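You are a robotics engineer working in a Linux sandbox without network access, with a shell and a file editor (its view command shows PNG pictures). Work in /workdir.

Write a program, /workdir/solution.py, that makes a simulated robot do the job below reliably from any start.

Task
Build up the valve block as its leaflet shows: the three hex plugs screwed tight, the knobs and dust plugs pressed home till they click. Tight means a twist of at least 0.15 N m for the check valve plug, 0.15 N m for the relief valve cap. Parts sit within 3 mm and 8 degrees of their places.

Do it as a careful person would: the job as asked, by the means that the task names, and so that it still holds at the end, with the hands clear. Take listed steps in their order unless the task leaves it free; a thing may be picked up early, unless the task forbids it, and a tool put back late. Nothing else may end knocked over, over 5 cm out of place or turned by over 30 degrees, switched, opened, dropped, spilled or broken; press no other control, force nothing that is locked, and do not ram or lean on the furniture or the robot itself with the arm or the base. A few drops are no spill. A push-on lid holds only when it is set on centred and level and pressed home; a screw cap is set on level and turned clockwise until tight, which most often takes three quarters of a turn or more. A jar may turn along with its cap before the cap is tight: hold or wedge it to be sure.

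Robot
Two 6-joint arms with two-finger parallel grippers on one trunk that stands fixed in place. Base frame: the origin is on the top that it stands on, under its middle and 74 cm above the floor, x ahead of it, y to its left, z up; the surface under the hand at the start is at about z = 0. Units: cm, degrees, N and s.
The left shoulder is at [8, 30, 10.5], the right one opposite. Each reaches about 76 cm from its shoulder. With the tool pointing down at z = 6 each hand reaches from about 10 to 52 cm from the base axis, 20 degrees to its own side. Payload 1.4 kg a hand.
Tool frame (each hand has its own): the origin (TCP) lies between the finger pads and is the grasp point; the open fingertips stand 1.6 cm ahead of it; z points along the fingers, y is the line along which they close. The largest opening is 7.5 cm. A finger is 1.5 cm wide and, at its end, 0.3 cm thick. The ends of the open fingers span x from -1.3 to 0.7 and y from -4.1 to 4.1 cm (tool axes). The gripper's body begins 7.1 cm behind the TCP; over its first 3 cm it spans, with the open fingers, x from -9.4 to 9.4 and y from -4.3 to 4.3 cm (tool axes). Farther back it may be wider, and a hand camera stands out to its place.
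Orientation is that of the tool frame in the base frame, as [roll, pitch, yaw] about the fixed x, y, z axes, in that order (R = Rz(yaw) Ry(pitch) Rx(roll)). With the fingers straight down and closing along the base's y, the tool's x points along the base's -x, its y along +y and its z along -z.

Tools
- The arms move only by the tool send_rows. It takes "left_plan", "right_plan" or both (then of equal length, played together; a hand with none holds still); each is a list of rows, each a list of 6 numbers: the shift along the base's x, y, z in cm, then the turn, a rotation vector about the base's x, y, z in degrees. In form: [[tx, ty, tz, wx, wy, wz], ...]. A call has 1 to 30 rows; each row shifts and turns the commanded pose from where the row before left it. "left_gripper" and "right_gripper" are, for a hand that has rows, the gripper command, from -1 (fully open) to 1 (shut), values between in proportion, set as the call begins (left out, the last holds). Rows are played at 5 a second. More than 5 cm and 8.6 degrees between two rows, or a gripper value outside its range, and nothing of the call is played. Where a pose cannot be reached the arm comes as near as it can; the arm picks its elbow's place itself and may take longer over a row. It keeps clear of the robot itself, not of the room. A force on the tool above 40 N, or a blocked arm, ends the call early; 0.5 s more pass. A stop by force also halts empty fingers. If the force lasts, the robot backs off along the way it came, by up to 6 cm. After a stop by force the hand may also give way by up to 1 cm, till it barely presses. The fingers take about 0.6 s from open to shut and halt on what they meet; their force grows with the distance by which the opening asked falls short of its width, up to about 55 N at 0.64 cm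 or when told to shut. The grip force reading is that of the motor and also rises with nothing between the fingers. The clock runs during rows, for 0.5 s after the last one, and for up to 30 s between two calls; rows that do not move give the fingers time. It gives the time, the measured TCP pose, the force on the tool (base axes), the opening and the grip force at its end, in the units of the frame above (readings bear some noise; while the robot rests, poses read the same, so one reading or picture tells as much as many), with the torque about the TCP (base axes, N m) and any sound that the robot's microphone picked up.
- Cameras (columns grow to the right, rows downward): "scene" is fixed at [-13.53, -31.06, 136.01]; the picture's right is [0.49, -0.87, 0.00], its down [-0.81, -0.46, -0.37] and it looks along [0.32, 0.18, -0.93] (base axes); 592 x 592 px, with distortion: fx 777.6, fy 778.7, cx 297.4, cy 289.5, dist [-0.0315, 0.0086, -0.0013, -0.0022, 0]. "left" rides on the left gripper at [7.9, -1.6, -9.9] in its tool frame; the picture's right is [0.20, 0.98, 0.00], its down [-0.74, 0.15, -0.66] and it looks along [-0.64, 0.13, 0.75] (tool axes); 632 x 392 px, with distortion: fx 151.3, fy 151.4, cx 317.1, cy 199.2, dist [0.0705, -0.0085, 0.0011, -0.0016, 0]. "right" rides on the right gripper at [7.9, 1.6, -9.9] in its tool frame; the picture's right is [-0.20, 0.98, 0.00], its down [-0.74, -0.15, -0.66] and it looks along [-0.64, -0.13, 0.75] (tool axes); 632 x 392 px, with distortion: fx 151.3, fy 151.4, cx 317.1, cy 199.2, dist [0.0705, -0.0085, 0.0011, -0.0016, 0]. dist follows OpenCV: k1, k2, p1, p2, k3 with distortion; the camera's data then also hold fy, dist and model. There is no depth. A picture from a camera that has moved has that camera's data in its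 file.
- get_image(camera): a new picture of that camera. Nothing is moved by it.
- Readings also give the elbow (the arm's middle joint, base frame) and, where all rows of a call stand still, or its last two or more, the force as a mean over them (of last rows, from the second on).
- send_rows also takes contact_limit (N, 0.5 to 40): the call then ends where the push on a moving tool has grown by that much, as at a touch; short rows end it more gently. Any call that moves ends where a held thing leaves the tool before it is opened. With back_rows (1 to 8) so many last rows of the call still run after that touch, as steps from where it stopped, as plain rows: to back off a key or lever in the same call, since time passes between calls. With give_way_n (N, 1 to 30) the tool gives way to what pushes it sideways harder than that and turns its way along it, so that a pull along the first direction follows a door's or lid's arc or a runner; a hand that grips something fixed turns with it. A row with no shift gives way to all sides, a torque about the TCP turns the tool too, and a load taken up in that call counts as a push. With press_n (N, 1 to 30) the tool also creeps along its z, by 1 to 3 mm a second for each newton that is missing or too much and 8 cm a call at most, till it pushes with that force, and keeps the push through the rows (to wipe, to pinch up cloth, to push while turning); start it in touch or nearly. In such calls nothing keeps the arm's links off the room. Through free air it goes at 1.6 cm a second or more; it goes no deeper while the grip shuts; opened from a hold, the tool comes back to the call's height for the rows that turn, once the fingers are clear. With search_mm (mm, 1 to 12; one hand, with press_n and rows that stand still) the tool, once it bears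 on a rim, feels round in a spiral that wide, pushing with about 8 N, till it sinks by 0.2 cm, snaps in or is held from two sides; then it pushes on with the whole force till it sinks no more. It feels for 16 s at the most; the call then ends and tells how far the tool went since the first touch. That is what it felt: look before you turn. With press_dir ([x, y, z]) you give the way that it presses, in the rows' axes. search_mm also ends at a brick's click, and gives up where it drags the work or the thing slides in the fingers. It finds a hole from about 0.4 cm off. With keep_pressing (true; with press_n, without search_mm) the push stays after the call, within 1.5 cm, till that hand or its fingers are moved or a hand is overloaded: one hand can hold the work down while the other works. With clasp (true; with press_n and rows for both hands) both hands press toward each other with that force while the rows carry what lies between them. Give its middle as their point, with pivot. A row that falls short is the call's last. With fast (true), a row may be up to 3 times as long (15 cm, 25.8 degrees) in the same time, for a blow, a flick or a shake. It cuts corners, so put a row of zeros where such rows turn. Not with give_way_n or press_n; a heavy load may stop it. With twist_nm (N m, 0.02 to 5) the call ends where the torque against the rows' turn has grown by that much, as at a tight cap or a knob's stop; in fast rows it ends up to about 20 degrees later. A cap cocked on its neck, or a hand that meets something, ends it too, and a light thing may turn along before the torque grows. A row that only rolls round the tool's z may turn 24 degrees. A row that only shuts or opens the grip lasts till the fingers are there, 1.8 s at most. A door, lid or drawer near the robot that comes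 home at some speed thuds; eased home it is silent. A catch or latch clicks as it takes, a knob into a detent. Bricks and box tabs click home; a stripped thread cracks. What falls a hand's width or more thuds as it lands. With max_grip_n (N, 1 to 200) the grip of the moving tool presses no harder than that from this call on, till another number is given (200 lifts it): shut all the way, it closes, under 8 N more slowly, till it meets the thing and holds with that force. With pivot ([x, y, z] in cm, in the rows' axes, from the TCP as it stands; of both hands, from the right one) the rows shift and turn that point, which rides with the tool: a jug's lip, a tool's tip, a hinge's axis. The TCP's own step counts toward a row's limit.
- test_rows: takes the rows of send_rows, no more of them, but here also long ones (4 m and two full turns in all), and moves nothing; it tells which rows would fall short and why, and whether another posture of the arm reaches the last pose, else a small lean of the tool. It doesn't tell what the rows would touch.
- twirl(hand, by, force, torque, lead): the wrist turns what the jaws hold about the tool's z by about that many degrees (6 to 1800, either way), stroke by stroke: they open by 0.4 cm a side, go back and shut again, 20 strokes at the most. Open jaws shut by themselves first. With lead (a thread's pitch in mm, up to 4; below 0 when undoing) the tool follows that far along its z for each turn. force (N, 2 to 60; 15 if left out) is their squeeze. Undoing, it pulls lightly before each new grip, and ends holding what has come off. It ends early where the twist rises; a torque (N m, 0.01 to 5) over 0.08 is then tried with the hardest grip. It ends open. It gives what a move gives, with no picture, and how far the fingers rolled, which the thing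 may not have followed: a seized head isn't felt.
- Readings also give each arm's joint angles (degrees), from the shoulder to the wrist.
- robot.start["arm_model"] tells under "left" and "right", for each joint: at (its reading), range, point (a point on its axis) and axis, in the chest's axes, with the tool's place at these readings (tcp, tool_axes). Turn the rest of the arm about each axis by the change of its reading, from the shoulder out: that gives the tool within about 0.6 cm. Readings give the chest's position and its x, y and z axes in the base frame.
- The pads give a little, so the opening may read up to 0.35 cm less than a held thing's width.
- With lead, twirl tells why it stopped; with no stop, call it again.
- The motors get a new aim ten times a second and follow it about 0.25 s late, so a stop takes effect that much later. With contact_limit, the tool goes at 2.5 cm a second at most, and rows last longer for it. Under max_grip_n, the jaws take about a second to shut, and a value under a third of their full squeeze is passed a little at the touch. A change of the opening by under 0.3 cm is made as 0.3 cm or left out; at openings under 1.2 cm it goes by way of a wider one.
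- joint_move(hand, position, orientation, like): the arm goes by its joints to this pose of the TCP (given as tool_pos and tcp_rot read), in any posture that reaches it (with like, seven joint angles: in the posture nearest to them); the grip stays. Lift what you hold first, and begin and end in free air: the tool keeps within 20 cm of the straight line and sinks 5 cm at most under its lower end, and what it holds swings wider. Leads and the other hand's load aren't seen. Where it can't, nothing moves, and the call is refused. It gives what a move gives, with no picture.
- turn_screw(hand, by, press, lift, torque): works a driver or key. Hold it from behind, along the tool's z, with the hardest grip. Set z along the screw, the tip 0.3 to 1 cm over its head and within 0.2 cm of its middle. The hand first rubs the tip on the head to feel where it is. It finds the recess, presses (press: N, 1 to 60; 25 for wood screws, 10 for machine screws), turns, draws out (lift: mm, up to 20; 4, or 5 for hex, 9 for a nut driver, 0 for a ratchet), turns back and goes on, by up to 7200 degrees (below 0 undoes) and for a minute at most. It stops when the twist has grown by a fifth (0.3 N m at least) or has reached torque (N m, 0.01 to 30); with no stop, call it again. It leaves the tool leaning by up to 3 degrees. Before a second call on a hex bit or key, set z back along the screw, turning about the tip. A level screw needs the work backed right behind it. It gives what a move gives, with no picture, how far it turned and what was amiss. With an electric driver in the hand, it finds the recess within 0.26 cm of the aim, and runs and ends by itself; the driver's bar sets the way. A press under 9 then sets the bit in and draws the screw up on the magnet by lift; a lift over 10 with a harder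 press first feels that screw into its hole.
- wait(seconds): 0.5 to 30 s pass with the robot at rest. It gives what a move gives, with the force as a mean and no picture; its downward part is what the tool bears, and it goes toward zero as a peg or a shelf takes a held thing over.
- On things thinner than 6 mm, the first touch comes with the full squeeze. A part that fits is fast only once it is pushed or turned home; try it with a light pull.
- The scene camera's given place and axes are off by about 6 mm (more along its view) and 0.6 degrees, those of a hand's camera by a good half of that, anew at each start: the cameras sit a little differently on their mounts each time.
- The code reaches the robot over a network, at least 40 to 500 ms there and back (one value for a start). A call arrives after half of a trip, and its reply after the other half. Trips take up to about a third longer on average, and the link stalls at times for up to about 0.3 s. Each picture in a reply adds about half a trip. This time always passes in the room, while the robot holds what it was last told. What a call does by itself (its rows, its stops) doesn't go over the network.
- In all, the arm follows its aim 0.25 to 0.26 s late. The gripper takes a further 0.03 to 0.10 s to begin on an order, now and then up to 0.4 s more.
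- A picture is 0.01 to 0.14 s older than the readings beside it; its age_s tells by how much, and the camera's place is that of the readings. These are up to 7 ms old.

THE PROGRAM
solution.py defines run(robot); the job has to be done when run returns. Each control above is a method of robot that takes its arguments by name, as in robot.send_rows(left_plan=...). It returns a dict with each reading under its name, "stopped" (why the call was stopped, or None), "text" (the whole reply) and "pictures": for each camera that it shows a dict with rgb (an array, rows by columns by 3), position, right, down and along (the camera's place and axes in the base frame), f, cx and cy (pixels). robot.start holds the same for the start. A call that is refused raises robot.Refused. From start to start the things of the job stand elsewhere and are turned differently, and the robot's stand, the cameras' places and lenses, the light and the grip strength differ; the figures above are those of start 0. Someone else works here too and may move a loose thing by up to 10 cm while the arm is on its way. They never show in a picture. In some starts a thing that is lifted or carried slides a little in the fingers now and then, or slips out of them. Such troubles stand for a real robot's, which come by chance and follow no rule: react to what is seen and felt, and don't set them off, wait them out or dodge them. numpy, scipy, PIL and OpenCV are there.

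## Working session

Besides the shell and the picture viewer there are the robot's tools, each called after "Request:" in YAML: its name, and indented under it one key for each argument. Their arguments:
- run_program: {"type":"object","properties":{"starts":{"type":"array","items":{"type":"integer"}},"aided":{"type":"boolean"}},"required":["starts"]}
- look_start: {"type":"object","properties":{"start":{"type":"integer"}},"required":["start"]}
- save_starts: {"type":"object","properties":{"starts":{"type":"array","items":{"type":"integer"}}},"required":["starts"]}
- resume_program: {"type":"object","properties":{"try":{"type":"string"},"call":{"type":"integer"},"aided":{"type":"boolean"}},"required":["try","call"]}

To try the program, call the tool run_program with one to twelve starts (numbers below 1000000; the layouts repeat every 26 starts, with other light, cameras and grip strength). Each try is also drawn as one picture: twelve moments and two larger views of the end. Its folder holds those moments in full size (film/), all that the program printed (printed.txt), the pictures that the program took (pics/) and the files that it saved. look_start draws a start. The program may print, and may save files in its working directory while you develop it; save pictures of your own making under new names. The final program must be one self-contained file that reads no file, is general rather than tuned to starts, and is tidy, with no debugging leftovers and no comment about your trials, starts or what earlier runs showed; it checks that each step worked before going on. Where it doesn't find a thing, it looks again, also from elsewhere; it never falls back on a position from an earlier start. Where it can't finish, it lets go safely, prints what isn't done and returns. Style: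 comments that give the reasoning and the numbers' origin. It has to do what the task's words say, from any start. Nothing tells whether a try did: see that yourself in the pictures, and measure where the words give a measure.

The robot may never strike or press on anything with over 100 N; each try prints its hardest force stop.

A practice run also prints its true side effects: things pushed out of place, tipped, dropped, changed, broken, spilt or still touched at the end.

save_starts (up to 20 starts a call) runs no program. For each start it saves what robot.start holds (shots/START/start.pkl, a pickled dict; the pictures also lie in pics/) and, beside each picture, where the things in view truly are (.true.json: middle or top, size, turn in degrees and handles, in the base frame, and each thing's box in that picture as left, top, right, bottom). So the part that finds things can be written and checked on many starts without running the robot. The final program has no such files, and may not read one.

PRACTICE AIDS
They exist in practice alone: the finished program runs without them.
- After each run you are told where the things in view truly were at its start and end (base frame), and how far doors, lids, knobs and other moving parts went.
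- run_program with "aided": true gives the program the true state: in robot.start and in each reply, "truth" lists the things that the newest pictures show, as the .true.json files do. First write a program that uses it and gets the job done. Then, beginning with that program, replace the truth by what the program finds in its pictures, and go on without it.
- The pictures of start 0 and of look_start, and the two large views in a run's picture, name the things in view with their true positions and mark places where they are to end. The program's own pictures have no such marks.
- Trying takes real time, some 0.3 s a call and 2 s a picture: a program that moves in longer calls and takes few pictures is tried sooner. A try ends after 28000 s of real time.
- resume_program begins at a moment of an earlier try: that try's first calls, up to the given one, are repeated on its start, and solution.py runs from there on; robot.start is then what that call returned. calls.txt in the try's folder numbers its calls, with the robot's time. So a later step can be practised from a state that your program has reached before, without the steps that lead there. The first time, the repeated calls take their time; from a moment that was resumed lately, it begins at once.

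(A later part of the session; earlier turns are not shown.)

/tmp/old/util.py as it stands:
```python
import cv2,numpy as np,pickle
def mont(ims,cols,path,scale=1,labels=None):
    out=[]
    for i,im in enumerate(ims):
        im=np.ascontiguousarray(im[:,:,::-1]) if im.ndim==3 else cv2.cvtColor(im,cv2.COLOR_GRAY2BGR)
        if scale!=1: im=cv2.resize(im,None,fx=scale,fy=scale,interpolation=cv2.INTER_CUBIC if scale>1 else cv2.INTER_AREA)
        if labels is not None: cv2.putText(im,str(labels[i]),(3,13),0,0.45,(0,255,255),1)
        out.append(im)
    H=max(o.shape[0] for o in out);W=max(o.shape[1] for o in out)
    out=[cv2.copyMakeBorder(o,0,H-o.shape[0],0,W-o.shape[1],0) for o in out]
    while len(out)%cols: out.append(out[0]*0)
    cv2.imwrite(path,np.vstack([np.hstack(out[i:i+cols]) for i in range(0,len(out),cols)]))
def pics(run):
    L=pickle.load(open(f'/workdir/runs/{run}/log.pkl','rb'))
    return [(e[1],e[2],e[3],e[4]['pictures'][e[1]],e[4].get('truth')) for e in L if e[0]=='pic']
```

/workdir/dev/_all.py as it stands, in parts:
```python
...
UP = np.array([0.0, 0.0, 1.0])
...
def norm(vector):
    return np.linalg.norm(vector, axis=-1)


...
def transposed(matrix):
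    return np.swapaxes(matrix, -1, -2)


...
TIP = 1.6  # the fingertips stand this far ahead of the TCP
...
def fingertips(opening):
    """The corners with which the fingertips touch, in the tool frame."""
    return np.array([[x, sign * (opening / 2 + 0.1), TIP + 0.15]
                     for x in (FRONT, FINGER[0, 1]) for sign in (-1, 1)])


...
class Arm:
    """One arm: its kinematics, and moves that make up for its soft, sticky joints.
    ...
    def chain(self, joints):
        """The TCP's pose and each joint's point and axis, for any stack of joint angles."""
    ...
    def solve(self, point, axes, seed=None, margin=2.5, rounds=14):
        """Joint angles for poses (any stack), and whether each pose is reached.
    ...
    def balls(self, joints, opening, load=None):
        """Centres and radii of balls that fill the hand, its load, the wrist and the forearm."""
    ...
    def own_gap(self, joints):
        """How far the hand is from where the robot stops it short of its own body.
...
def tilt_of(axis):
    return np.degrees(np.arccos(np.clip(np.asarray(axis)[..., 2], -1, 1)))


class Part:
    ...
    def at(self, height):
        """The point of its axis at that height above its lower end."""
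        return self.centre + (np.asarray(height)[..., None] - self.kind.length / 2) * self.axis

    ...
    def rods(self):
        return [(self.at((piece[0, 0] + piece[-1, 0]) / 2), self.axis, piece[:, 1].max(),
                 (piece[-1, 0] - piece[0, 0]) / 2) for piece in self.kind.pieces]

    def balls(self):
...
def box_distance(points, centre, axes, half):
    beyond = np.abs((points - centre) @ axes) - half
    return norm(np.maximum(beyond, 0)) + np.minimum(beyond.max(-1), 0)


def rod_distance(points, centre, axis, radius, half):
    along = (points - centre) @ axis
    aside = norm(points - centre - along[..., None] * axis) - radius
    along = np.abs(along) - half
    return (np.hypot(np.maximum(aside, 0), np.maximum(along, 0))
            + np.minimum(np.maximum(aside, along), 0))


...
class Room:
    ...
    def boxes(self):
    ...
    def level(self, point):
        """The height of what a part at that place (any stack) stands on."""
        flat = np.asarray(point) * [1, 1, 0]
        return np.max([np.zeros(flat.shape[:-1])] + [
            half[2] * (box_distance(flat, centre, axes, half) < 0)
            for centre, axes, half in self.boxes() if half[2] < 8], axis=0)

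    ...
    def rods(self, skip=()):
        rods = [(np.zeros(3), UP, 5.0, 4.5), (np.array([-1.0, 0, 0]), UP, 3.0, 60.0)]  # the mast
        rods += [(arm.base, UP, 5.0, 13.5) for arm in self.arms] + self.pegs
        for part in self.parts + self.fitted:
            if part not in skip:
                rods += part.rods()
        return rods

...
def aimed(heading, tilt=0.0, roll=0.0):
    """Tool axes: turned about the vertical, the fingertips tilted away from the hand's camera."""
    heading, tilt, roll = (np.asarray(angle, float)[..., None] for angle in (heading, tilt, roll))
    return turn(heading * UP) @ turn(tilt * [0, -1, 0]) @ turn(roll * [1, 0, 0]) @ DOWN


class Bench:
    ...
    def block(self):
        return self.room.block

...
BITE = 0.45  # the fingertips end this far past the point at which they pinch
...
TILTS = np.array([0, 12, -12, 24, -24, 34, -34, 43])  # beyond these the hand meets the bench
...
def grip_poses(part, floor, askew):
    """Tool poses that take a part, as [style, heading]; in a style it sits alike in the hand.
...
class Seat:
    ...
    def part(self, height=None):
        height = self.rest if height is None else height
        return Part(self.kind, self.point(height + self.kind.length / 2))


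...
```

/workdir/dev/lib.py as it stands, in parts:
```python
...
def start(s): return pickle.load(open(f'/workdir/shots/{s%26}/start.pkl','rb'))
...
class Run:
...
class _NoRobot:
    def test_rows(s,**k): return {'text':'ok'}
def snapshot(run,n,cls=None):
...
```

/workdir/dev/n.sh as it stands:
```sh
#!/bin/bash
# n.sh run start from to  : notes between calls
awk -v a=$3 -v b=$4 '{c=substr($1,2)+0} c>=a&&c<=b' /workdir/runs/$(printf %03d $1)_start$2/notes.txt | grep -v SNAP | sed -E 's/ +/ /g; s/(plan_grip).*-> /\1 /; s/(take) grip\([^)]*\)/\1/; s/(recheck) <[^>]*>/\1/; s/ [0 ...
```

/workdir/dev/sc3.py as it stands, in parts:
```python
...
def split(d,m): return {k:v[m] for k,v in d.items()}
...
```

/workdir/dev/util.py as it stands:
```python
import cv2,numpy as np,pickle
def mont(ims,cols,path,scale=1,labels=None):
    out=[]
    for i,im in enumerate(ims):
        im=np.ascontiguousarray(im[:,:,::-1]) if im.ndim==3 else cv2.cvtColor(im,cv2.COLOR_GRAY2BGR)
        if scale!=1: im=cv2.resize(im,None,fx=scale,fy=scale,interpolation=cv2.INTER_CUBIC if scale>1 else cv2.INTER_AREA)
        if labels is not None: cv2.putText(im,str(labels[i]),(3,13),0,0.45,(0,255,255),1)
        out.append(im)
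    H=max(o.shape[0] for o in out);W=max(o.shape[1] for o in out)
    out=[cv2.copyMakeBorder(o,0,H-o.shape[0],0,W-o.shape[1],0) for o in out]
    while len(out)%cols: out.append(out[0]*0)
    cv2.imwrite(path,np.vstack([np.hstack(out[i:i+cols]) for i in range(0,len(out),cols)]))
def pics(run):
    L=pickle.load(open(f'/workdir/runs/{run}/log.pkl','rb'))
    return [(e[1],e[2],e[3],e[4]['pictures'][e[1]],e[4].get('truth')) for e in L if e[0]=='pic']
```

View /workdir/runs/032_start161/pics/000_scene.png

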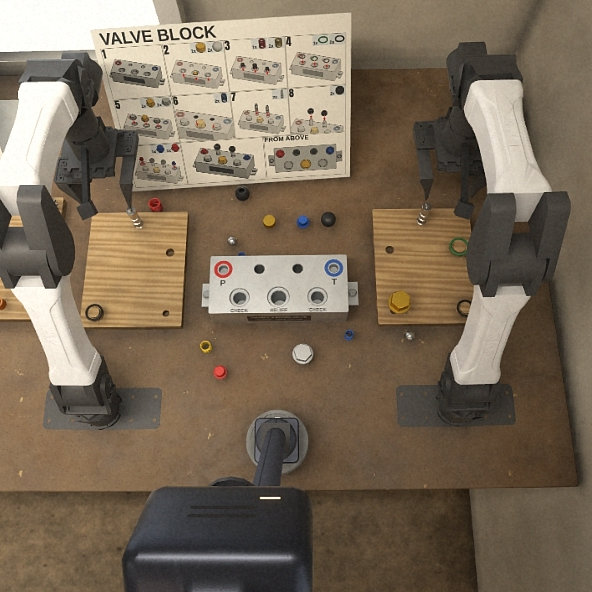

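```bash
cd /workdir/dev; export OMP_NUM_THREADS=1; cat > why.py <<'E'
from lib import *
import sys
def breakdown(job,arm,joints,opening,skip):
    room=job.room; c,r=arm.balls(joints,opening); out={}
    out['floor']=(c[...,2]-r).min(-1)
    names=['tray']*len(room.trays)+['kit']*len(room.kit)+['leaf']*len(room.leaflets)+['block','foot','wall','corner']
    for n,b in zip(names,room.boxes()):
        g=(box_distance(c,*b)-(0.7 if b[2][2]>15 else 0)-r).min(-1); out[n]=np.minimum(out.get(n,99),g)
    for i,rod in enumerate(room.rods(skip)):
        n='mast' if i<2 else 'base' if i<4 else 'part'
        out[n]=np.minimum(out.get(n,99),(rod_distance(c,*rod)-r).min(-1))
    out['own']=arm.own_gap(joints)+0.4
    out['wrist']=norm((arm.chain(joints)[2][...,4,:]-arm.base)[...,:2])-8
    return out
def why(job,part):
    print(part.kind.name,part.centre,tilt_of(part.axis).round())
    for arm in job.able:
        P,A=grip_poses(part,max(part.foot,job.room.level(part.centre)),False); sh=P.shape[:2]
        P=P.reshape(-1,3);A=A.reshape(-1,3,3)
        lo,ok=arm.solve(P,A,margin=3); hi,ok2=arm.solve(P+2.5*UP,A,lo,3)
        print(' ',arm.hand,'poses',len(P),'reach',ok.sum(),(ok&ok2).sum())
        ok&=ok2
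        if not ok.any(): continue
        w=part.kind.width if part.axis[2]>.99 else 2*part.kind.radius
        b=breakdown(job,arm,lo[ok],w+0.7,[part]); b2=breakdown(job,arm,hi[ok],w+0.7,[part])
        N=list(b); G=np.array([np.minimum(b[n],b2[n]) for n in N]); m=G.min(0)
        for i in m.argsort()[::-1][:4]:
            k=np.flatnonzero(ok)[i]; o=G[:,i].argsort()[:3]
            print('    tilt',TILTS[k//sh[1]],'head',k%sh[1],lo[k].round(),[(N[j],round(G[j,i],2)) for j in o])
if __name__=='__main__':
  for run,n,name in [(160,938,'return spring'),(161,623,'check valve plug'),(161,147,'relief spring'),(157,1156,'red dust plug'),(180,201,'relief poppet'),(170,301,'steel ball')]:
    import glob
    ns=sorted(int(f.split('_')[-1][:-4]) for f in glob.glob(f'/workdir/runs/032_start{run}/snap_*'))
    n=min(ns,key=lambda x:abs(x-n))
    job,t=snapshot(f'032_start{run}',n); print('==',run,n,job.block.origin,[len(a.snags) for a in job.arms])
    for p in job.room.parts:
        if p.kind.name==name: why(job,p)
E
python why.py
```

```text
== 160 938 [ 26.16 -30.12   6.5 ] [0, 0]
return spring [ 18.04 -61.19   1.1 ] 0.0
  right poses 288 reach 166 162
    tilt 43 head 0 [-84.  14. 115.  45.  47. -82.] [('floor', np.float64(1.21)), ('tray', np.float64(1.34)), ('part', np.float64(2.26))]
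    tilt 34 head 0 [-80.  13. 113.  47.  57. -78.] [('floor', np.float64(1.21)), ('tray', np.float64(1.36)), ('part', np.float64(2.08))]
    tilt -24 head 18 [-89.  16. 116.  47.  66.  92.] [('floor', np.float64(1.2)), ('tray', np.float64(1.21)), ('part', np.float64(2.13))]
    tilt 24 head 0 [-74.  14. 110.  49.  67. -73.] [('floor', np.float64(1.2)), ('tray', np.float64(1.3)), ('part', np.float64(1.69))]
  left poses 288 reach 0 0
return spring [ 18.33 -33.52   1.1 ] 0.0
  right poses 288 reach 198 197
    tilt -34 head 25 [-65.   1. 143.  62.  67.  39.] [('own', np.float64(0.21)), ('part', np.float64(0.33)), ('block', np.float64(0.37))]
    tilt 34 head 31 [  6. -54. 158.  56. 118.  51.] [('base', np.float64(0.18)), ('own', np.float64(0.32)), ('block', np.float64(0.34))]
    tilt -24 head 25 [-60. -10. 145.  61.  72.  48.] [('own', np.float64(0.17)), ('block', np.float64(0.41)), ('part', np.float64(1.15))]
    tilt -12 head 25 [-50. -21. 147.  60.  80.  59.] [('own', np.float64(0.12)), ('block', np.float64(0.21)), ('part', np.float64(0.9))]
  left poses 288 reach 5 3
    tilt 43 head 29 [80. 63. 38. 36. 97.  7.] [('base', np.float64(0.33)), ('block', np.float64(0.47)), ('own', np.float64(0.79))]
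    tilt 43 head 28 [78. 62. 40. 35. 89. -1.] [('block', np.float64(-0.21)), ('part', np.float64(0.4)), ('floor', np.float64(1.21))]
    tilt 43 head 27 [ 77.  64.  37.  37.  81. -10.] [('block', np.float64(-0.63)), ('part', np.float64(-0.23)), ('floor', np.float64(1.21))]
== 161 623 [26.16 -0.21  6.5 ] [0, 0]
check valve plug [15.04 -4.18  1.35] 0.0
  right poses 288 reach 179 172
    tilt 43 head 5 [ 79. -23. 152.  12. 110.  22.] [('floor', np.float64(1.81)), ('own', np.float64(3.55)), ('block', np.float64(3.55))]
    tilt 43 head 4 [ 83. -20. 149.  17. 118.  34.] [('floor', np.float64(1.81)), ('own', np.float64(3.26)), ('block', np.float64(3.81))]
    tilt 43 head 3 [ 86. -15. 145.  23. 124.  47.] [('floor', np.float64(1.81)), ('mast', np.float64(2.51)), ('own', np.float64(3.23))]
    tilt 34 head 7 [ 70. -19. 145.  19.  90.   0.] [('floor', np.float64(1.81)), ('own', np.float64(2.33)), ('block', np.float64(2.88))]
  left poses 288 reach 169 165
    tilt 43 head 29 [ 82.  -6. 140.   3.  98.   9.] [('floor', np.float64(1.81)), ('part', np.float64(2.31)), ('block', np.float64(3.08))]
    tilt 43 head 30 [ 85.  -4. 138.   6. 107.  19.] [('floor', np.float64(1.81)), ('mast', np.float64(2.75)), ('own', np.float64(3.23))]
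    tilt 34 head 28 [ 79.  -0. 130.  16.  89.  -1.] [('floor', np.float64(1.81)), ('block', np.float64(2.42)), ('part', np.float64(2.99))]
    tilt 34 head 29 [ 81.  -0. 130.  17.  96.   9.] [('floor', np.float64(1.81)), ('block', np.float64(2.88)), ('part', np.float64(3.42))]
check valve plug [14.54 33.66  1.35] 0.0
  right poses 288 reach 6 4
    tilt 43 head 10 [ 79.  64.  36.  39.  76. -15.] [('base', np.float64(-1.17)), ('own', np.float64(-0.35)), ('floor', np.float64(1.81))]
    tilt 43 head 9 [81. 61. 42. 35. 84. -7.] [('base', np.float64(-1.66)), ('own', np.float64(-0.57)), ('floor', np.float64(1.81))]
    tilt 43 head 8 [83. 60. 43. 34. 92.  2.] [('base', np.float64(-2.35)), ('own', np.float64(-0.69)), ('floor', np.float64(1.81))]
    tilt 43 head 7 [ 84.  62.  40.  36. 100.  10.] [('base', np.float64(-3.41)), ('own', np.float64(-1.54)), ('floor', np.float64(1.81))]
  left poses 288 reach 177 166
    tilt -24 head 7 [-54.  -7. 142.  68.  84.  14.] [('own', np.float64(0.03)), ('kit', np.float64(0.18)), ('floor', np.float64(1.8))]
    tilt -24 head 6 [-48.  -6. 141.  68.  85.  11.] [('kit', np.float64(-0.05)), ('own', np.float64(0.09)), ('floor', np.float64(1.8))]
    tilt -12 head 7 [-51. -22. 146.  67.  86.  19.] [('own', np.float64(-0.09)), ('floor', np.float64(1.78)), ('base', np.float64(1.85))]
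    tilt -12 head 6 [-46. -21. 146.  67.  87.  14.] [('own', np.float64(-0.09)), ('base', np.float64(1.05)), ('floor', np.float64(1.78))]
== 161 144 [26.16 -0.21  6.5 ] [0, 0]
relief spring [43.44 23.19  1.35] 0.0
  right poses 288 reach 4 2
    tilt 43 head 5 [55. 65. 34. 38. 94.  4.] [('tray', np.float64(0.11)), ('block', np.float64(0.86)), ('part', np.float64(1.0))]
    tilt 43 head 6 [54. 66. 33. 38. 86. -5.] [('tray', np.float64(-0.03)), ('part', np.float64(1.19)), ('floor', np.float64(1.56))]
  left poses 288 reach 167 164
    tilt 34 head 4 [ 20.  10. 117.  34. 119.  55.] [('tray', np.float64(0.19)), ('part', np.float64(0.3)), ('leaf', np.float64(1.45))]
    tilt 34 head 33 [  7.   3. 127.  18.  77. -19.] [('part', np.float64(0.19)), ('tray', np.float64(0.32)), ('leaf', np.float64(1.47))]
    tilt 34 head 32 [  5.   5. 125.  22.  71. -30.] [('part', np.float64(0.18)), ('tray', np.float64(0.2)), ('leaf', np.float64(1.42))]
    tilt 43 head 4 [ 24.   8. 123.  27. 128.  56.] [('tray', np.float64(0.17)), ('part', np.float64(0.65)), ('block', np.float64(0.95))]
== 157 1156 [25.91  4.93  6.5 ] [0, 0]
red dust plug [13.61 31.69  1.15] 0.0
  left poses 288 reach 171 156
    tilt -24 head 5 [-36. -10. 145.  68.  85.  12.] [('own', np.float64(-0.27)), ('part', np.float64(0.18)), ('base', np.float64(1.34))]
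    tilt -34 head 6 [-45.   1. 142.  69.  82.  12.] [('own', np.float64(-0.39)), ('part', np.float64(-0.22)), ('tray', np.float64(-0.13))]
    tilt -24 head 6 [-43. -11. 146.  68.  83.  15.] [('own', np.float64(-0.69)), ('part', np.float64(0.59)), ('base', np.float64(1.22))]
    tilt -34 head 7 [-53.  -0. 144.  69.  80.  14.] [('own', np.float64(-0.77)), ('tray', np.float64(0.12)), ('base', np.float64(1.14))]
  right poses 288 reach 10 8
    tilt 43 head 11 [ 78.  58.  47.  37.  69. -25.] [('base', np.float64(-1.52)), ('own', np.float64(-0.95)), ('floor', np.float64(1.51))]
    tilt 43 head 12 [ 76.  65.  33.  48.  62. -35.] [('base', np.float64(-1.56)), ('own', np.float64(-0.53)), ('block', np.float64(0.72))]
    tilt 43 head 10 [ 79.  55.  54.  30.  76. -16.] [('base', np.float64(-2.11)), ('own', np.float64(-1.27)), ('floor', np.float64(1.51))]
    tilt 43 head 9 [81. 53. 58. 27. 84. -7.] [('base', np.float64(-2.21)), ('own', np.float64(-1.49)), ('floor', np.float64(1.51))]
== 180 201 [26.26 -5.38  6.5 ] [0, 0]
relief poppet [32.7  10.8   1.04] 46.0
  right poses 16 reach 4 4
    tilt 34 head 1 [ 61.  34.  88.  32. 112.  36.] [('tray', np.float64(-0.61)), ('block', np.float64(-0.49)), ('floor', np.float64(0.73))]
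    tilt 12 head 1 [56. 53. 51. 67. 97. 36.] [('tray', np.float64(-0.65)), ('block', np.float64(0.7)), ('floor', np.float64(0.89))]
    tilt 24 head 1 [ 59.  41.  73.  47. 105.  36.] [('tray', np.float64(-0.67)), ('block', np.float64(0.12)), ('floor', np.float64(0.81))]
    tilt 43 head 1 [ 64.  30.  98.  18. 118.  35.] [('block', np.float64(-1.18)), ('tray', np.float64(-0.63)), ('floor', np.float64(0.68))]
  left poses 16 reach 12 12
    tilt -12 head 1 [26. 27. 97. 65. 81. 46.] [('tray', np.float64(-0.6)), ('part', np.float64(0.26)), ('floor', np.float64(0.9))]
    tilt 0 head 1 [ 31.  19. 105.  56.  90.  51.] [('tray', np.float64(-0.62)), ('floor', np.float64(0.98)), ('block', np.float64(1.6))]
    tilt 12 head 1 [ 36.  12. 113.  48. 100.  56.] [('tray', np.float64(-0.65)), ('block', np.float64(0.7)), ('floor', np.float64(0.89))]
    tilt 0 head 0 [  45.    9.  117.   54.   90. -115.] [('tray', np.float64(-0.66)), ('block', np.float64(-0.59)), ('floor', np.float64(1.09))]
== 170 301 [26.05 -0.19  6.5 ] [0, 0]
steel ball [32.68  2.19  0.95] 0.0
  left poses 288 reach 164 161
    tilt -12 head 3 [37. 34. 88. 63. 79. 66.] [('part', np.float64(-0.08)), ('block', np.float64(0.06)), ('floor', np.float64(0.3))]
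    tilt -12 head 4 [36. 30. 93. 59. 78. 76.] [('block', np.float64(-0.09)), ('part', np.float64(0.23)), ('floor', np.float64(0.3))]
    tilt -24 head 4 [31. 35. 91. 62. 67. 70.] [('block', np.float64(-0.13)), ('part', np.float64(-0.07)), ('floor', np.float64(0.27))]
    tilt 0 head 34 [45. 35. 83. 62. 90. 25.] [('block', np.float64(-0.22)), ('part', np.float64(-0.11)), ('floor', np.float64(0.35))]
  right poses 288 reach 143 137
    tilt 0 head 34 [44. 42. 72. 66. 90. 64.] [('block', np.float64(-0.22)), ('part', np.float64(-0.11)), ('floor', np.float64(0.35))]
    tilt -12 head 33 [39. 45. 69. 70. 79. 68.] [('part', np.float64(-0.33)), ('block', np.float64(0.06)), ('floor', np.float64(0.3))]
    tilt 0 head 2 [46. 48. 62. 70. 90. 26.] [('part', np.float64(-0.43)), ('block', np.float64(-0.21)), ('floor', np.float64(0.35))]
    tilt 0 head 35 [44. 44. 69. 67. 90. 54.] [('part', np.float64(-0.44)), ('block', np.float64(0.17)), ('floor', np.float64(0.35))]
```

```bash
cd /workdir/dev; python - <<'E'
from lib import *
s=start(0); a=Arm(type('R',(),{'start':s})(),'left')
print(a.limits, a.rest, a.points, a.spindles, a.rest_point, a.base, sep='\n')
E
```

```text
[[-148.  173.]
 [ -88.  118.]
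 [   2.  175.]
 [ -88.   88.]
 [   2.  178.]
 [-118.  118.]]
[ 0.48 24.74 76.18 79.22 89.26  0.83]
[[ 6.02 29.99  6.4 ]
 [ 8.02 29.97 10.49]
 [19.07 29.88 34.47]
 [44.26 29.67 35.72]
 [48.19 29.64 28.31]
 [44.23 29.62 24.79]]
[[ 0.    0.   -1.  ]
 [ 0.01  1.    0.  ]
 [ 0.01  1.    0.  ]
 [ 0.01  1.    0.  ]
 [ 1.   -0.01 -0.  ]
 [ 0.    0.01  1.  ]]
[39.8  29.43 11.71]
[ 6.02 29.99  0.  ]
```

```bash
cd /workdir/dev; cat selfc.py; cat sc5.py | head -50; python - <<'E'
from lib import *
from collections import Counter
r=Run((32,160)); c=Counter()
for i,e in enumerate(r.log):
    if e[0]=='test_rows': c[re.sub(r'[\d.]+','#',e[2]['text'])[:260]]+=1; last=e
for k,v in c.most_common(8): print(v,k)
print(last[2]['text'])
E
```

```text
def MODE(robot):
    arms=[Arm(robot,'left'),Arm(robot,'right')]; seed=int(abs(robot.start['pictures']['left']['f'])*1000); rnd=np.random.default_rng(seed); out=[]
    t0=_time.time()
    for arm in arms:
        Q=[]
        for rep in range(2):
            n=1500
            mast=rnd.random(n)<0.25
            ang=np.radians(rnd.uniform(-125,125,n)); 
            tgt=np.where(mast[:,None],np.c_[rnd.uniform(2,9,n),rnd.uniform(-8,8,n)+4*arm.side,np.zeros(n)],arm.base+np.c_[np.cos(ang),np.sin(ang),0*ang]*rnd.uniform(4,12,(n,1)))
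            out_dir=np.where(mast[:,None],unit(np.c_[np.ones(n),rnd.uniform(-.5,1.5,n)*arm.side,np.zeros(n)]),np.c_[np.cos(ang),np.sin(ang),0*ang])
            z=np.where(rnd.random(n)<0.7,rnd.uniform(1,7,n),rnd.uniform(7,22,n))
            tgt[:,2]=z
            axes=aimed(rnd.uniform(0,360,n),rnd.uniform(-48,50,n)*(rnd.random(n)<0.75),rnd.uniform(-28,28,n)*(rnd.random(n)<0.25))
            far=tgt+out_dir*19
            qa,ok=arm.solve(far,axes)
            for i in np.flatnonzero(ok): Q.append((qa[i],far[i],tgt[i],axes[i]))
        for qa,far,tgt,axes in Q[:420]:
            P=far+np.linspace(0,1,26)[1:,None]*(tgt-far)
            q,ok=arm.solve(P,axes,qa,margin=1.0,rounds=20)
            m=int(np.argmin(np.r_[ok,False]))
            if m<3: continue
            path=np.vstack([np.linspace(arm.command,qa,6)[1:],q[:m]])
            rows=arm.rows_through(path).round(3).tolist()
            try: t=robot._r.test_rows(**{arm.hand+'_plan':rows})['text']
            except Exception as e: t='refused '+str(e)
            out.append((arm.hand,path,t))
            if _time.time()-t0>(200 if arm.side>0 else 400): break
    _EXTRA['self']=out; print(len(out),sum('body' in o[2] for o in out))
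from sc2 import *
import glob,os
def G3(x,d,op=7.5,full=False):
    n=len(d['P']); s=(7.5-op)/2
    S=np.array([[x[0],x[1],x[2],x[3]],[x[4],0,x[5],x[6]]]+[[x[7+4*i],sg*(x[8+4*i]-s),x[9+4*i],x[10+4*i]] for i in range(3) for sg in(-1,1)])
    loc=S[None,:,:3]*np.c_[np.ones(n),d['side'],np.ones(n)][:,None]
    c=d['P'][:,None]+np.einsum('nij,nkj->nki',d['A'],loc); one=np.ones((n,1)); sh,el=d['pts'][:,1],d['pts'][:,2]; y=x[19:]
    g=np.stack([seg(c,d['base']+[0,-y[0],y[1]],d['base']+[0,y[0],y[1]])-y[2], seg(c,sh,el)-3.5,
       seg(c,one*[y[3],0,0],one*[y[3],0,y[4]])-y[5], seg(c,one*[y[3],0,0],one*[y[3],0,50])-y[6]],1)-S[:,3]
    return g if full else g.min((1,2))
x=np.r_[8.6,-2,-11.7,2.6, -5,-16,5.5, -.4,5,-5.8,2.8, -7.1,4.4,-5.8,3.4, -.4,3.6,-.5,2.55, 7.2,4.1,3.1, -.7,4.2,4.6,.5]; x0=x.copy()
for fs in (.5,.25): x=least_squares(lambda x:np.r_[G3(x,B),np.minimum(G3(x,F),0),0.15*(x-x0)],x,loss='soft_l1',f_scale=fs,max_nfev=60).x
print(np.percentile(G3(x,B),[0,1,5,25,50,75,95,99,100])); print(x)
for d in sorted(glob.glob('/workdir/runs/02[89]*')):
    r=Run(os.path.basename(d)); last=None
    for i,e in enumerate(r.log):
        t=e[2].get('text','')
        if e[0]=='send_rows' and "robot's body" in t:
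            h='left' if 'left_plan' in e[1] else 'right'; a=r.arms[h]; q=np.array(e[2][h+'_joint angles'])[a.used]; a.shift=np.zeros(3)
            if last is not None and abs(q-last).max()<3: continue
            last=q; p=pack([(a,q)]); w=e[2][h+'_width']; g=G3(x,p,7.5,True)[0]
            print(r.name,i+1,q.round(),w,G3(x,p).round(1),G3(x,p,w).round(1),np.unravel_index(g.argmin(),g.shape))
136 right hand would fall short: row # (row #: the arm would meet the robot's body; short by # cm and # degrees; another posture of the arm reaches the last pose)
22 right hand would fall short: row #, #, #, #, #, #, # (row #: the arm would meet the robot's body; short by # cm and # degrees; no clear posture reaches the last pose from here; it does with the tool turned by [-#, #, -#] degrees about the base axes)
12 right hand would fall short: row #, #, #, #, #, #, #, # (row #: the arm would meet the robot's body; short by # cm and # degrees; no clear posture reaches the last pose from here; it does with the tool turned by [-#, #, -#] degrees about the base axes)
12 right hand would fall short: row #, #, #, # (row #: the arm would meet the robot's body; short by # cm and # degrees; no clear posture reaches the last pose from here; it does with the tool turned by [-#, #, -#] degrees about the base axes)
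8 every row is in reach
8 right hand would fall short: row #, #, #, #, #, #, #, #, #, # (row #: the arm would meet the robot's body; short by # cm and # degrees; another posture of the arm reaches the last pose)
4 right hand would fall short: row #, #, #, #, # (row #: the arm would meet the robot's body; short by # cm and # degrees; no clear posture reaches the last pose from here; it does with the tool turned by [-#, #, -#] degrees about the base axes)
2 right hand would fall short: row #, #, #, #, #, #, #, #, #, # (row #: the arm would meet the robot's body; short by # cm and # degrees; no clear posture reaches the last pose from here; it does with the tool turned by [-#, #, -#] degrees about the base axes)
right hand would fall short: row 4, 5, 6, 8 (row 4: the arm would meet the robot's body; short by 0.7 cm and 4.0 degrees; no clear posture reaches the last pose from here; it does with the tool turned by [-8.0, 10.0, -8.0] degrees about the base axes)
```

```bash
cd /workdir/dev; cat harness.py
```

```text
# ---- dev harness (not part of the final program)
import pickle as _pickle, traceback as _tb, time as _time, os as _os
np.set_printoptions(linewidth=200,suppress=True,precision=2)
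_LOG=[]; _NOTES=[]; _STATE={'calls':0,'pics':0,'truth':None,'time':0}
def note(*a):
    _NOTES.append(f"[{_STATE['calls']} p{_STATE['pics']} {_STATE['time']:.0f}s] "+' '.join(str(np.round(x,2)) if isinstance(x,(float,np.floating,np.ndarray)) else str(x) for x in a))
class Recorder:
    def __init__(s,r): s._r=r; s.start=r.start; s.Refused=r.Refused
    def __getattr__(s,name):
        if name.startswith('_'): raise AttributeError(name)
        f=getattr(s._r,name)
        def call(**k):
            r=f(**k); _STATE['calls']+=1
            q=dict(r); q['pictures']={c:{a:b for a,b in p.items() if a!='rgb'} for c,p in r.get('pictures',{}).items()}
            if name=='get_image': _STATE['pics']+=1
            if r.get('truth'): _STATE['truth']=r['truth']
            _STATE['time']=r.get('time',_STATE['time']) or _STATE['time']
            _LOG.append((name,k,q)); return r
        return call
_VIEWS=[]
_picture=Arm.picture
def _pic(self):
    v=_picture(self); v.number=_STATE['pics']
    _VIEWS.append(dict(number=v.number,call=_STATE['calls'],hand=self.hand,motors=v.motors.copy(),opening=v.opening,offsets=self.offsets.copy(),mount=self.mount.copy(),eye=v.eye.copy(),axes=v.axes.copy(),truth=_LOG[-1][2].get('truth')))
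    return v
Arm.picture=_pic
_EXTRA={}
def _finish(robot):
    st={k:v for k,v in robot.start.items()}
    _pickle.dump(dict(start=st,log=_LOG,views=_VIEWS,extra=_EXTRA),open('log.pkl','wb'))
    open('notes.txt','w').write('\n'.join(_NOTES)+'\n')
def run(robot):
    r=Recorder(robot); t=_time.process_time()
    try: _main(r)
    except Exception: print(_tb.format_exc()[-1500:]); note(_tb.format_exc())
    print('calls',_STATE['calls'],'pics',_STATE['pics'],'cpu',round(_time.process_time()-t))
    _finish(robot)
_follow=Arm.follow
def _fol(self,path,*a,**k):
    q0=self.joints.copy(); r=_follow(self,path,*a,**k); g=np.asarray(path)[-1]
    _EXTRA.setdefault('moves',[]).append((self.hand,_STATE['calls'],q0,np.asarray(path).copy(),self.joints.copy(),self.leads.copy(),k.get('rest',2)))
    return r
Arm.follow=_fol
# ---- snapshots for resume_program
import types as _types
_ZS={}
class _Z:
    def __init__(s,a): s.b=cv2.imencode('.png',a)[1] if a.ndim==2 else cv2.imencode('.jpg',a,[cv2.IMWRITE_JPEG_QUALITY,97,cv2.IMWRITE_JPEG_SAMPLING_FACTOR,cv2.IMWRITE_JPEG_SAMPLING_FACTOR_444])[1]
class _P(_pickle.Pickler):
    def persistent_id(s,o):
        if isinstance(o,Recorder): return ('robot',)
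        if isinstance(o,Kind): return ('kind',o.name)
        if isinstance(o,type) and globals().get(o.__name__) is o and o.__module__==Kind.__module__: return ('cls',o.__name__)
    def reducer_override(s,o):
        if isinstance(o,_Z): return (cv2.imdecode,(o.b,-1))
        if type(o).__module__==Kind.__module__ and hasattr(o,'__dict__') and not isinstance(o,(type,_types.FunctionType,Exception)):
            d=dict(o.__dict__)
            if isinstance(o,View):
                d['cache']={}
                for key in ('rgb','hidden'):
                    if key in d and not isinstance(d[key],_Z): d[key]=_ZS.setdefault(id(d[key]),(d[key],None))[1] or _ZS.__setitem__(id(d[key]),(d[key],_Z(d[key]))) or _ZS[id(d[key])][1]
            import copyreg
            return (copyreg._reconstructor,(type(o),object,None),d)
        return NotImplemented
class _U(_pickle.Unpickler):
    def persistent_load(s,p):
        if p[0]=='robot': return s.robot
        if p[0]=='kind': return next(k for k in KINDS if k.name==p[1])
        return globals()[p[1]]
_SAVED={}
def save(job,tag=''):
    n=_STATE['calls']+_STATE.get('base',0)
    _P(open(f'snap_{n}.pkl','wb')).dump((job,_TRUTH)); note('SNAP',n,tag)
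def load(robot,run,n):
    u=_U(open(f'/workdir/runs/{run}/snap_{n}.pkl','rb')); u.robot=robot; _STATE['base']=n
    job,t=u.load(); _TRUTH[:]=t; _EXTRA['from']=(run,n); return job
_TRUTH=[]
def keep(b):
    _EXTRA.update(block=(*b.block.origin[:2],b.block.heading),offsets={a.hand:a.offsets for a in b.arms},mount={a.hand:a.mount for a in b.arms},shift={a.hand:a.shift for a in b.arms},tint={a.hand:getattr(a,'tint',None) for a in b.arms})
def truth_parts(b):
    """parts from the truth of all pictures so far, in my frame"""
    off=b.block.origin-[26.3,round(b.block.origin[1]/5)*5,TOP]; T=[]
    for d in _VIEWS:
        for t in d['truth'] or []:
            if not any(t['name']==u['name'] and norm(np.array(t['centre'])-u['centre'])<1 for u in T): T.append(t)
    return T,off
def true_room(b):
    """fills the room's parts from the saved truth (axes of lying parts from the finder)"""
    old=b.room.parts; b.room.parts=[]
    for t in _TRUTH:
        c=np.array(t['centre']); near=min(old,key=lambda p:norm(p.centre-c))
        ks=[k for k in KINDS if k.name.endswith(t['name'])]
        k=near.kind if near.kind in ks else ks[0]
        b.room.parts.append(Part(k,c,UP if t['tilt']<5 or k is BALL else near.axis))
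```

```bash
cd /workdir/dev; export OMP_NUM_THREADS=1; cat > why2.py <<'E'
from why import *
import glob
CASES=[(160,938,'return spring',[18,-33]),(161,623,'check valve plug',[14,33]),(157,1156,'red dust plug',[13,31]),(180,201,'relief poppet',[32,10]),(170,301,'steel ball',[32,2])]
def case(run,n,name,xy):
    job,t=snapshot(f'032_start{run}',n)
    return job,min([p for p in job.room.parts if p.kind.name==name],key=lambda p:norm(p.centre[:2]-xy))
if __name__=='__main__':
  for c in CASES:
    job,part=case(*c); print('==',c,[(p.kind.name,p.centre.round(1)) for p in job.room.parts if 0<norm(p.centre-part.centre)<7])
    rnd=np.random.default_rng(0); n=6000
    for roll in (0,12,25):
      for arm in job.able:
        H,T,R=rnd.uniform(0,360,n),rnd.uniform(-40,48,n),rnd.choice([-roll,roll],n)
        A=aimed(H,T,R); w=part.kind.width if part.axis[2]>.99 else 2*part.kind.radius
        op=w+0.7+np.abs(np.sin(np.radians(roll)))*1.0
        pinch=np.tile(part.at(part.kind.waist),(n,1)); P=pinch-(TIP-BITE)*A[...,2]
        low=(P[:,None]+fingertips(op)@transposed(A))[...,2].min(1); P[:,2]+=np.maximum(0.15-low,0)
        lo,ok=arm.solve(P,A,margin=3); hi,ok2=arm.solve(P+2.5*UP,A,lo,3); ok&=ok2
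        if not ok.any(): continue
        b=breakdown(job,arm,lo[ok],op,[part]); b2=breakdown(job,arm,hi[ok],op,[part]); b.pop('floor')
        N=list(b); G=np.array([np.minimum(b[n],b2[n]) for n in N]); m=G.min(0)
        for i in m.argsort()[::-1][:1]:
            k=np.flatnonzero(ok)[i]; o=G[:,i].argsort()[:3]
            print('   ',arm.hand,'n>0.1',(m>.1).sum(),'H T R',H[k].round(),T[k].round(),R[k],lo[k].round(),[(N[j],round(float(G[j,i]),2)) for j in o])
E
python why2.py
```

```text
== (160, 938, 'return spring', [18, -33]) [('red dust plug', array([ 16.5, -39. ,   1.2]))]
    right n>0.1 0 H T R 251.0 -32.0 0 [-64.  -0. 144.  59.  68.  41.] [('part', 0.06), ('block', 0.14), ('own', 0.33)]
    left n>0.1 4 H T R 290.0 43.0 0 [80. 64. 40. 34. 96.  7.] [('block', 0.17), ('base', 0.35), ('own', 0.66)]
    right n>0.1 7 H T R 267.0 -19.0 12 [-59. -15. 149.  55.  70.  35.] [('part', 0.33), ('block', 0.36), ('own', 0.47)]
    left n>0.1 3 H T R 272.0 47.0 12 [81. 56. 56. 19. 97. -5.] [('base', 0.15), ('own', 0.18), ('block', 0.22)]
    right n>0.1 0 H T R 24.0 45.0 25 [ -61.   -6.  145.   71.   47. -107.] [('block', -0.23), ('part', 0.22), ('own', 0.25)]
    left n>0.1 0 H T R 242.0 48.0 25 [ 78.  52.  68.   8.  84. -26.] [('base', -0.84), ('block', -0.78), ('part', 0.15)]
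== (161, 623, 'check valve plug', [14, 33]) []
    right n>0.1 0 H T R 112.0 48.0 0 [ 77.  62.  43.  33.  65. -25.] [('base', -0.42), ('own', 0.12), ('tray', 0.73)]
    left n>0.1 2 H T R 63.0 -11.0 0 [-47. -22. 147.  66.  87.  16.] [('own', 0.15), ('base', 0.95), ('kit', 1.92)]
    right n>0.1 0 H T R 96.0 46.0 12 [ 76.  66.  33.  40.  64. -15.] [('own', 0.07), ('base', 0.53), ('tray', 2.1)]
    left n>0.1 53 H T R 53.0 -20.0 12 [-31.  -6. 141.  68.  94.  20.] [('tray', 1.25), ('own', 1.25), ('part', 1.6)]
    right n>0.1 9 H T R 84.0 46.0 25 [74. 66. 36. 36. 58. -8.] [('own', 0.37), ('base', 1.4), ('part', 1.58)]
    left n>0.1 102 H T R 56.0 -14.0 25 [-20.  -4. 140.  70. 102.  36.] [('part', 0.73), ('tray', 0.77), ('own', 0.84)]
== (157, 1156, 'red dust plug', [13, 31]) []
    left n>0.1 0 H T R 50.0 -20.0 0 [-36. -14. 147.  67.  85.  14.] [('own', -0.14), ('part', 0.45), ('base', 0.67)]
    right n>0.1 0 H T R 127.0 47.0 0 [ 75.  67.  33.  48.  55. -42.] [('base', -1.31), ('own', -0.05), ('block', 0.81)]
    left n>0.1 16 H T R 31.0 -19.0 12 [-10. -10. 144.  68.  95.  20.] [('own', 0.52), ('base', 0.63), ('part', 1.04)]
    right n>0.1 0 H T R 107.0 45.0 12 [ 74.  67.  32.  46.  56. -27.] [('own', -0.42), ('base', 0.02), ('block', 0.82)]
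    left n>0.1 28 H T R 24.0 -17.0 25 [  8.  -5. 143.  69. 103.  31.] [('own', 0.65), ('tray', 0.87), ('base', 1.3)]
    right n>0.1 0 H T R 96.0 48.0 25 [ 72.  67.  35.  42.  49. -21.] [('own', -0.16), ('block', 0.83), ('base', 0.99)]
== (180, 201, 'relief poppet', [32, 10]) []
    right n>0.1 20 H T R 88.0 22.0 0 [ 55.  42.  71.  48.  78. -32.] [('tray', 0.23), ('block', 0.44), ('foot', 2.58)]
    left n>0.1 2 H T R 267.0 14.0 0 [ 37.  12. 114.  47.  78. -56.] [('tray', 0.11), ('block', 0.21), ('foot', 2.63)]
    right n>0.1 4 H T R 84.0 24.0 12 [ 51.  48.  62.  56.  67. -33.] [('tray', 0.12), ('block', 0.25), ('foot', 2.6)]
    left n>0.1 6 H T R 267.0 14.0 -12 [ 33.  22. 102.  60.  72. -62.] [('tray', 0.23), ('block', 0.59), ('foot', 2.67)]
    right n>0.1 23 H T R 72.0 23.0 25 [ 47.  53.  54.  62.  58. -27.] [('tray', 0.28), ('block', 0.28), ('part', 2.25)]
    left n>0.1 27 H T R 268.0 8.0 -25 [ 33.  35.  84.  79.  71. -64.] [('tray', 0.28), ('block', 0.54), ('part', 2.41)]
== (170, 301, 'steel ball', [32, 2]) [('relief valve cap', array([36.4,  0.1,  1.6])), ('spool knob', array([31.3, -3.3,  1.3]))]
    left n>0.1 0 H T R 32.0 -11.0 0 [37. 33. 90. 62. 80. 68.] [('part', 0.03), ('block', 0.03), ('foot', 3.12)]
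    right n>0.1 0 H T R 332.0 -6.0 0 [41. 43. 71. 68. 85. 69.] [('block', -0.04), ('part', -0.01), ('foot', 3.23)]
    left n>0.1 1 H T R 357.0 4.0 -12 [ 40.  24. 100.  46.  83.  37.] [('part', 0.16), ('block', 0.17), ('foot', 3.8)]
    right n>0.1 0 H T R 335.0 -13.0 12 [37. 37. 84. 54. 73. 63.] [('part', -0.07), ('block', 0.03), ('foot', 3.18)]
    left n>0.1 28 H T R 348.0 1.0 -25 [ 35.  24. 103.  42.  67.  25.] [('part', 0.37), ('block', 0.45), ('foot', 3.64)]
    right n>0.1 0 H T R 344.0 -13.0 25 [34. 32. 95. 41. 64. 56.] [('part', -0.07), ('block', 0.07), ('foot', 3.3)]
```

```bash
cd /workdir/dev; grep -n "did not find the bench" ../runs/032_start168/notes.txt | head -4 | cut -c1-120; cat calls.py; n=$(grep "did not find the bench" ../runs/032_start168/notes.txt | head -1 | sed 's/\[\([0-9]*\) .*/\1/'); python calls.py 32 168 $((n-10)) $n; W=200 ./n.sh 32 168 $((n-30)) $n
```

```text
187:[518 p89 995s]   !! touch Trouble the fingers did not find the bench
192:[530 p90 1014s]   !! touch Trouble the fingers did not find the bench
197:[542 p91 1033s]   !! touch Trouble the fingers did not find the bench
203:[581 p104 1110s]   !! touch Trouble the fingers did not find the bench
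from lib import *
import sys
def calls(rn,a,b):
    r=Run(rn)
    for i in range(a-1,b):
        n,k,q=r.log[i]
        if n!='send_rows': print(i+1,n); continue
        h='left' if 'left_plan' in k else 'right'; rows=np.array(k[h+'_plan'])
        print(i+1,h[0],len(rows),'sum',rows.sum(0).round(1),{x.replace(h+'_',''):round(y,2) for x,y in k.items() if 'plan' not in x},'pos',np.array(q[h+'_tool_pos']),'rot',np.round(q[h+'_tcp_rot']),'F',np.round(q[h+'_wrist_force']),'w',q[h+'_width'],(q['stopped'] or '')[:20],q.get('heard') or '')
if __name__=='__main__': calls((int(sys.argv[1]),int(sys.argv[2])),int(sys.argv[3]),int(sys.argv[4]))
508 get_image
509 l 9 sum [ -7.3   5.5  -1.4  -8.9  14.9 -12.9] {'gripper': -0.31} pos [41.3  28.64  7.32] rot [178.  14.  79.] F [-0. -1.  1.] w 4.9  
510 get_image
511 l 6 sum [ 0.8 -0.3 -3.1  0.7 -1.1 -0.3] {'gripper': -0.52} pos [41.57 28.44  4.21] rot [179.  14.  79.] F [ 0. -0.  0.] w 5.71  
512 l 3 sum [-0.5 -0.1  1.  -1.5 -0.2  0.6] {} pos [41.17 28.47  3.95] rot [179.  14.  79.] F [ 2. -1.  0.] w 5.71  
513 l 4 sum [-0.   0.2 -0.4  0.7 -0.  -0. ] {} pos [41.07 28.44  3.87] rot [180.  14.  79.] F [ 2. -0. -0.] w 5.71  
514 l 4 sum [-0.   0.  -0.4  0.   0.   0. ] {} pos [40.95 28.44  3.65] rot [180.  14.  79.] F [ 2. -1.  0.] w 5.71  
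515 l 5 sum [-0.   0.  -0.4 -0.  -0.  -0. ] {} pos [40.97 28.45  3.27] rot [179.  14.  79.] F [2. 0. 0.] w 5.71  
516 l 5 sum [-0.   0.  -0.4 -0.   0.  -0. ] {} pos [41.03 28.44  3.01] rot [179.  14.  79.] F [1. 0. 1.] w 5.71  
517 l 6 sum [-0.   0.  -0.4  0.   0.  -0. ] {} pos [41.08 28.47  2.72] rot [179.  14.  79.] F [-0. -0.  2.] w 5.71  
518 l 6 sum [-0.   0.  -0.4 -0.   0.   0. ] {} pos [40.99 28.44  2.45] rot [179.  14.  79.] F [1. 1. 2.] w 5.71  
[498 p84] is_tight right -> True | (0.49, 3.33)
[501 p85] tighten [relief valve cap +0.0] -> True | pic85 truth [-0.15 0.08 0. ] tilt 0
[501 p85] fit [relief valve cap +0.0] -> None | pic85 truth [-0.15 0.08 0. ] tilt 0
[501 p85] FIT [check valve plug +6.6] cpu 51
[504 p86] recheck pic86 -> <check valve plug [41.57 27.68 1.81] t109 g2.1 m0.64> | truth-belief [ 0.33 0.42 -0.11] tilt 109 DOUBT
[506 p87] look_at <check valve plug [41.57 27.68 1.81] t109 g2.1 m0.64> pic86 -> pic87 | 
[508 p88] look_at <check valve plug [41.57 27.68 1.81] t109 g2.1 m0.64> pic86 pic87 -> pic88 | 
[508 p88] recheck pic86 pic87 pic88 -> <check valve plug [41.59 28.38 1.81] t109 g2.6 m0.39> | truth-belief [ 0.31 -0.28 -0.11] tilt 109
[508 p88] examine <check valve plug [41.57 27.68 1.81] t109 g2.1 m0.64> pic86 -> None | 
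[510 p89] recheck pic89 -> <check valve plug [41.87 28.42 1.81] t109 g2.3 m0.39> | truth-belief [ 0.03 -0.32 -0.11] tilt 109
[518 p89] !! touch Trouble the fingers did not find the bench
[518 p89] RECOVER
```

```bash
cd /workdir/dev; LIM=40 python sum.py 32 164 | cut -c1-220
```

```text
== 164 (L8) o 0.0 cm, which is no check valve plug. Not built in: check valve plug, check valve plug, return spring, return spring, valve spool, valve spool, spool knob, spool knob, red dust plug, blue dust plug. | calls
  [77 p30] [rel poppet +0.0] STOP left stopped in row 5 (left hand): the held thing left the tool; the commanded pose i
  [77 p30] [rel poppet +0.0] !! travel Dropped the relief poppet has left the fingers
  [79 p30] [rel poppet +0.0] SEARCH relief poppet [22.77 8.29 7.19]
  [150 p43] [steel ball -6.6] recheck <steel ball [ 45.18 -38.03 0.95] t0 g0.9 m0.41> | truth-belief [ 0.12 -0.57 0.05] tilt 0
  [195 p48] [rel spring +0.0] set_down
  [215 p51] [rel spring +0.0] set_down
  [239 p57] [ck spring +6.6] recheck <check spring [12.78 18.8 1. ] t0 g4.0 m0.73> | truth-belief [-3.78 -4.7 -0. ] tilt 0 DOUBT
  [244 p59] [ck spring +6.6] recheck gone truth-belief [-3.78 -4.7 -0. ] tilt 0
  [348 p76] [ck o-ring +6.6] STOP left None ["left hand out of reach, approached as far as the arm can: row 1 (row 1: t
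  [349 p76] [ck o-ring +6.6] STOP left None ["left hand out of reach, approached as far as the arm can: row 2 (row 2: t
  [350 p76] [ck o-ring +6.6] STOP left None ["left hand out of reach, approached as far as the arm can: row 3 (row 3: t
  [351 p76] [ck o-ring +6.6] STOP left None ["left hand out of reach, approached as far as the arm can: row 4 (row 4: t
  [364 p77] [ck o-ring +6.6] !! take Trouble something keeps the fingers from the check valve o-ring
  [380 p78] [ck o-ring +6.6] !! touch Trouble the fingers did not find the bench
  [396 p79] [ck o-ring +6.6] !! touch Trouble the fingers did not find the bench
  [401 p80] [ck o-ring +6.6] STOP left None ['left hand out of reach, approached as far as the arm can: row 1 (row 1: j
  [402 p80] [ck o-ring +6.6] STOP left None ['left hand out of reach, approached as far as the arm can: row 1 (row 1: j
  [459 p96] [ck o-ring +6.6] hover w 0.37 truth-belief(tool) [ 0.41 -0.25 -0.34] tilt 12
  [476 p98] [ck o-ring +6.6] BAD fit [ truth [-0.34 -0.09 -0.06] tilt 6
  [551 p111] [rel cap +0.0] hops -0.51 -0.53 -0.83
  [672 p115] [ck plug +6.6] !! take Trouble something keeps the fingers from the check valve plug
  [700 p120] [ck plug +6.6] !! take Trouble something keeps the fingers from the check valve plug
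  [723 p123] [ck plug +6.6] STOP left None ['left hand out of reach, approached as far as the arm can: row 12 (row 12:
  [724 p123] [ck plug +6.6] !! travel Trouble the left arm did not get there
  [734 p123] [ck plug +6.6] set_down
  [864 p142] [ck plug +6.6] hops -0.05 -0.18 -0.02 -0.14 -0.04 -0.17 0.02 -0.1 -0.04 0.03 -0.12 -0.69 -0.78
  [879 p144] [ck plug +6.6] BAD tight truth [-0.14 -0.09 0.45] tilt 0
  [879 p144] [ck plug +6.6] SEARCH check valve plug [23.74 -3.51 6.5 ]
  [928 p167] [ck plug +6.6] !! fit Trouble the check valve plug is not in its seat
  [933 p168] [ck plug +6.6] recheck <check valve plug [23.56 0.94 8.05] t55 g3.6 m0.34> | truth-belief [ 0.04 -4.54 -1.05] tilt 0
  [935 p169] [ck plug +6.6] recheck <check valve plug [22.6 1.04 8.05] t55 g4.6 m0.43> | truth-belief [ 1. -4.64 -1.05] tilt 0
  [947 p170] [ck plug +6.6] !! take Trouble the fingers shut to 0.0 cm, which is no check valve plug
  [951 p171] [ck plug +6.6] recheck gone truth-belief [ 1.27 -4.53 -1.05] tilt 0
  [955 p172] [ck plug +6.6] recheck <check valve plug [18.04 -8.46 1.35] t0 g6.0 m0.64> | truth-belief [5.56 4.86 5.65] tilt 0 DOUBT
  [961 p174] [ck plug +6.6] recheck <check valve plug [18.02 -8.44 1.35] t0 g5.1 m0.50> | truth-belief [5.58 4.84 5.65] tilt 0
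  [963 p175] [ck plug +6.6] recheck <check valve plug [18.06 -8.54 1.35] t0 g5.1 m0.50> | truth-belief [5.54 4.94 5.65] tilt 0
  [980 p178] [ck plug +6.6] hover w 2.91 truth-belief(tool) [-0.41 -0.26 2.85] tilt 0
  [1024 p178] [ck plug +6.6] !! lower Trouble the check valve plug does not go in hops 1.75 1.7 1.69 1.69 1.7 1.69 1.68 1.68 1.68 1.67 1.66
  [1033 p178] [ck plug +6.6] set_down
  [1061 p191] [ck plug +6.6] recheck <check valve plug [ 27.18 -11.68 8.05] t55 g4.7 m0.46> | truth-belief [-3.58 8.08 -1.05] tilt 0
  ... 20 more
```

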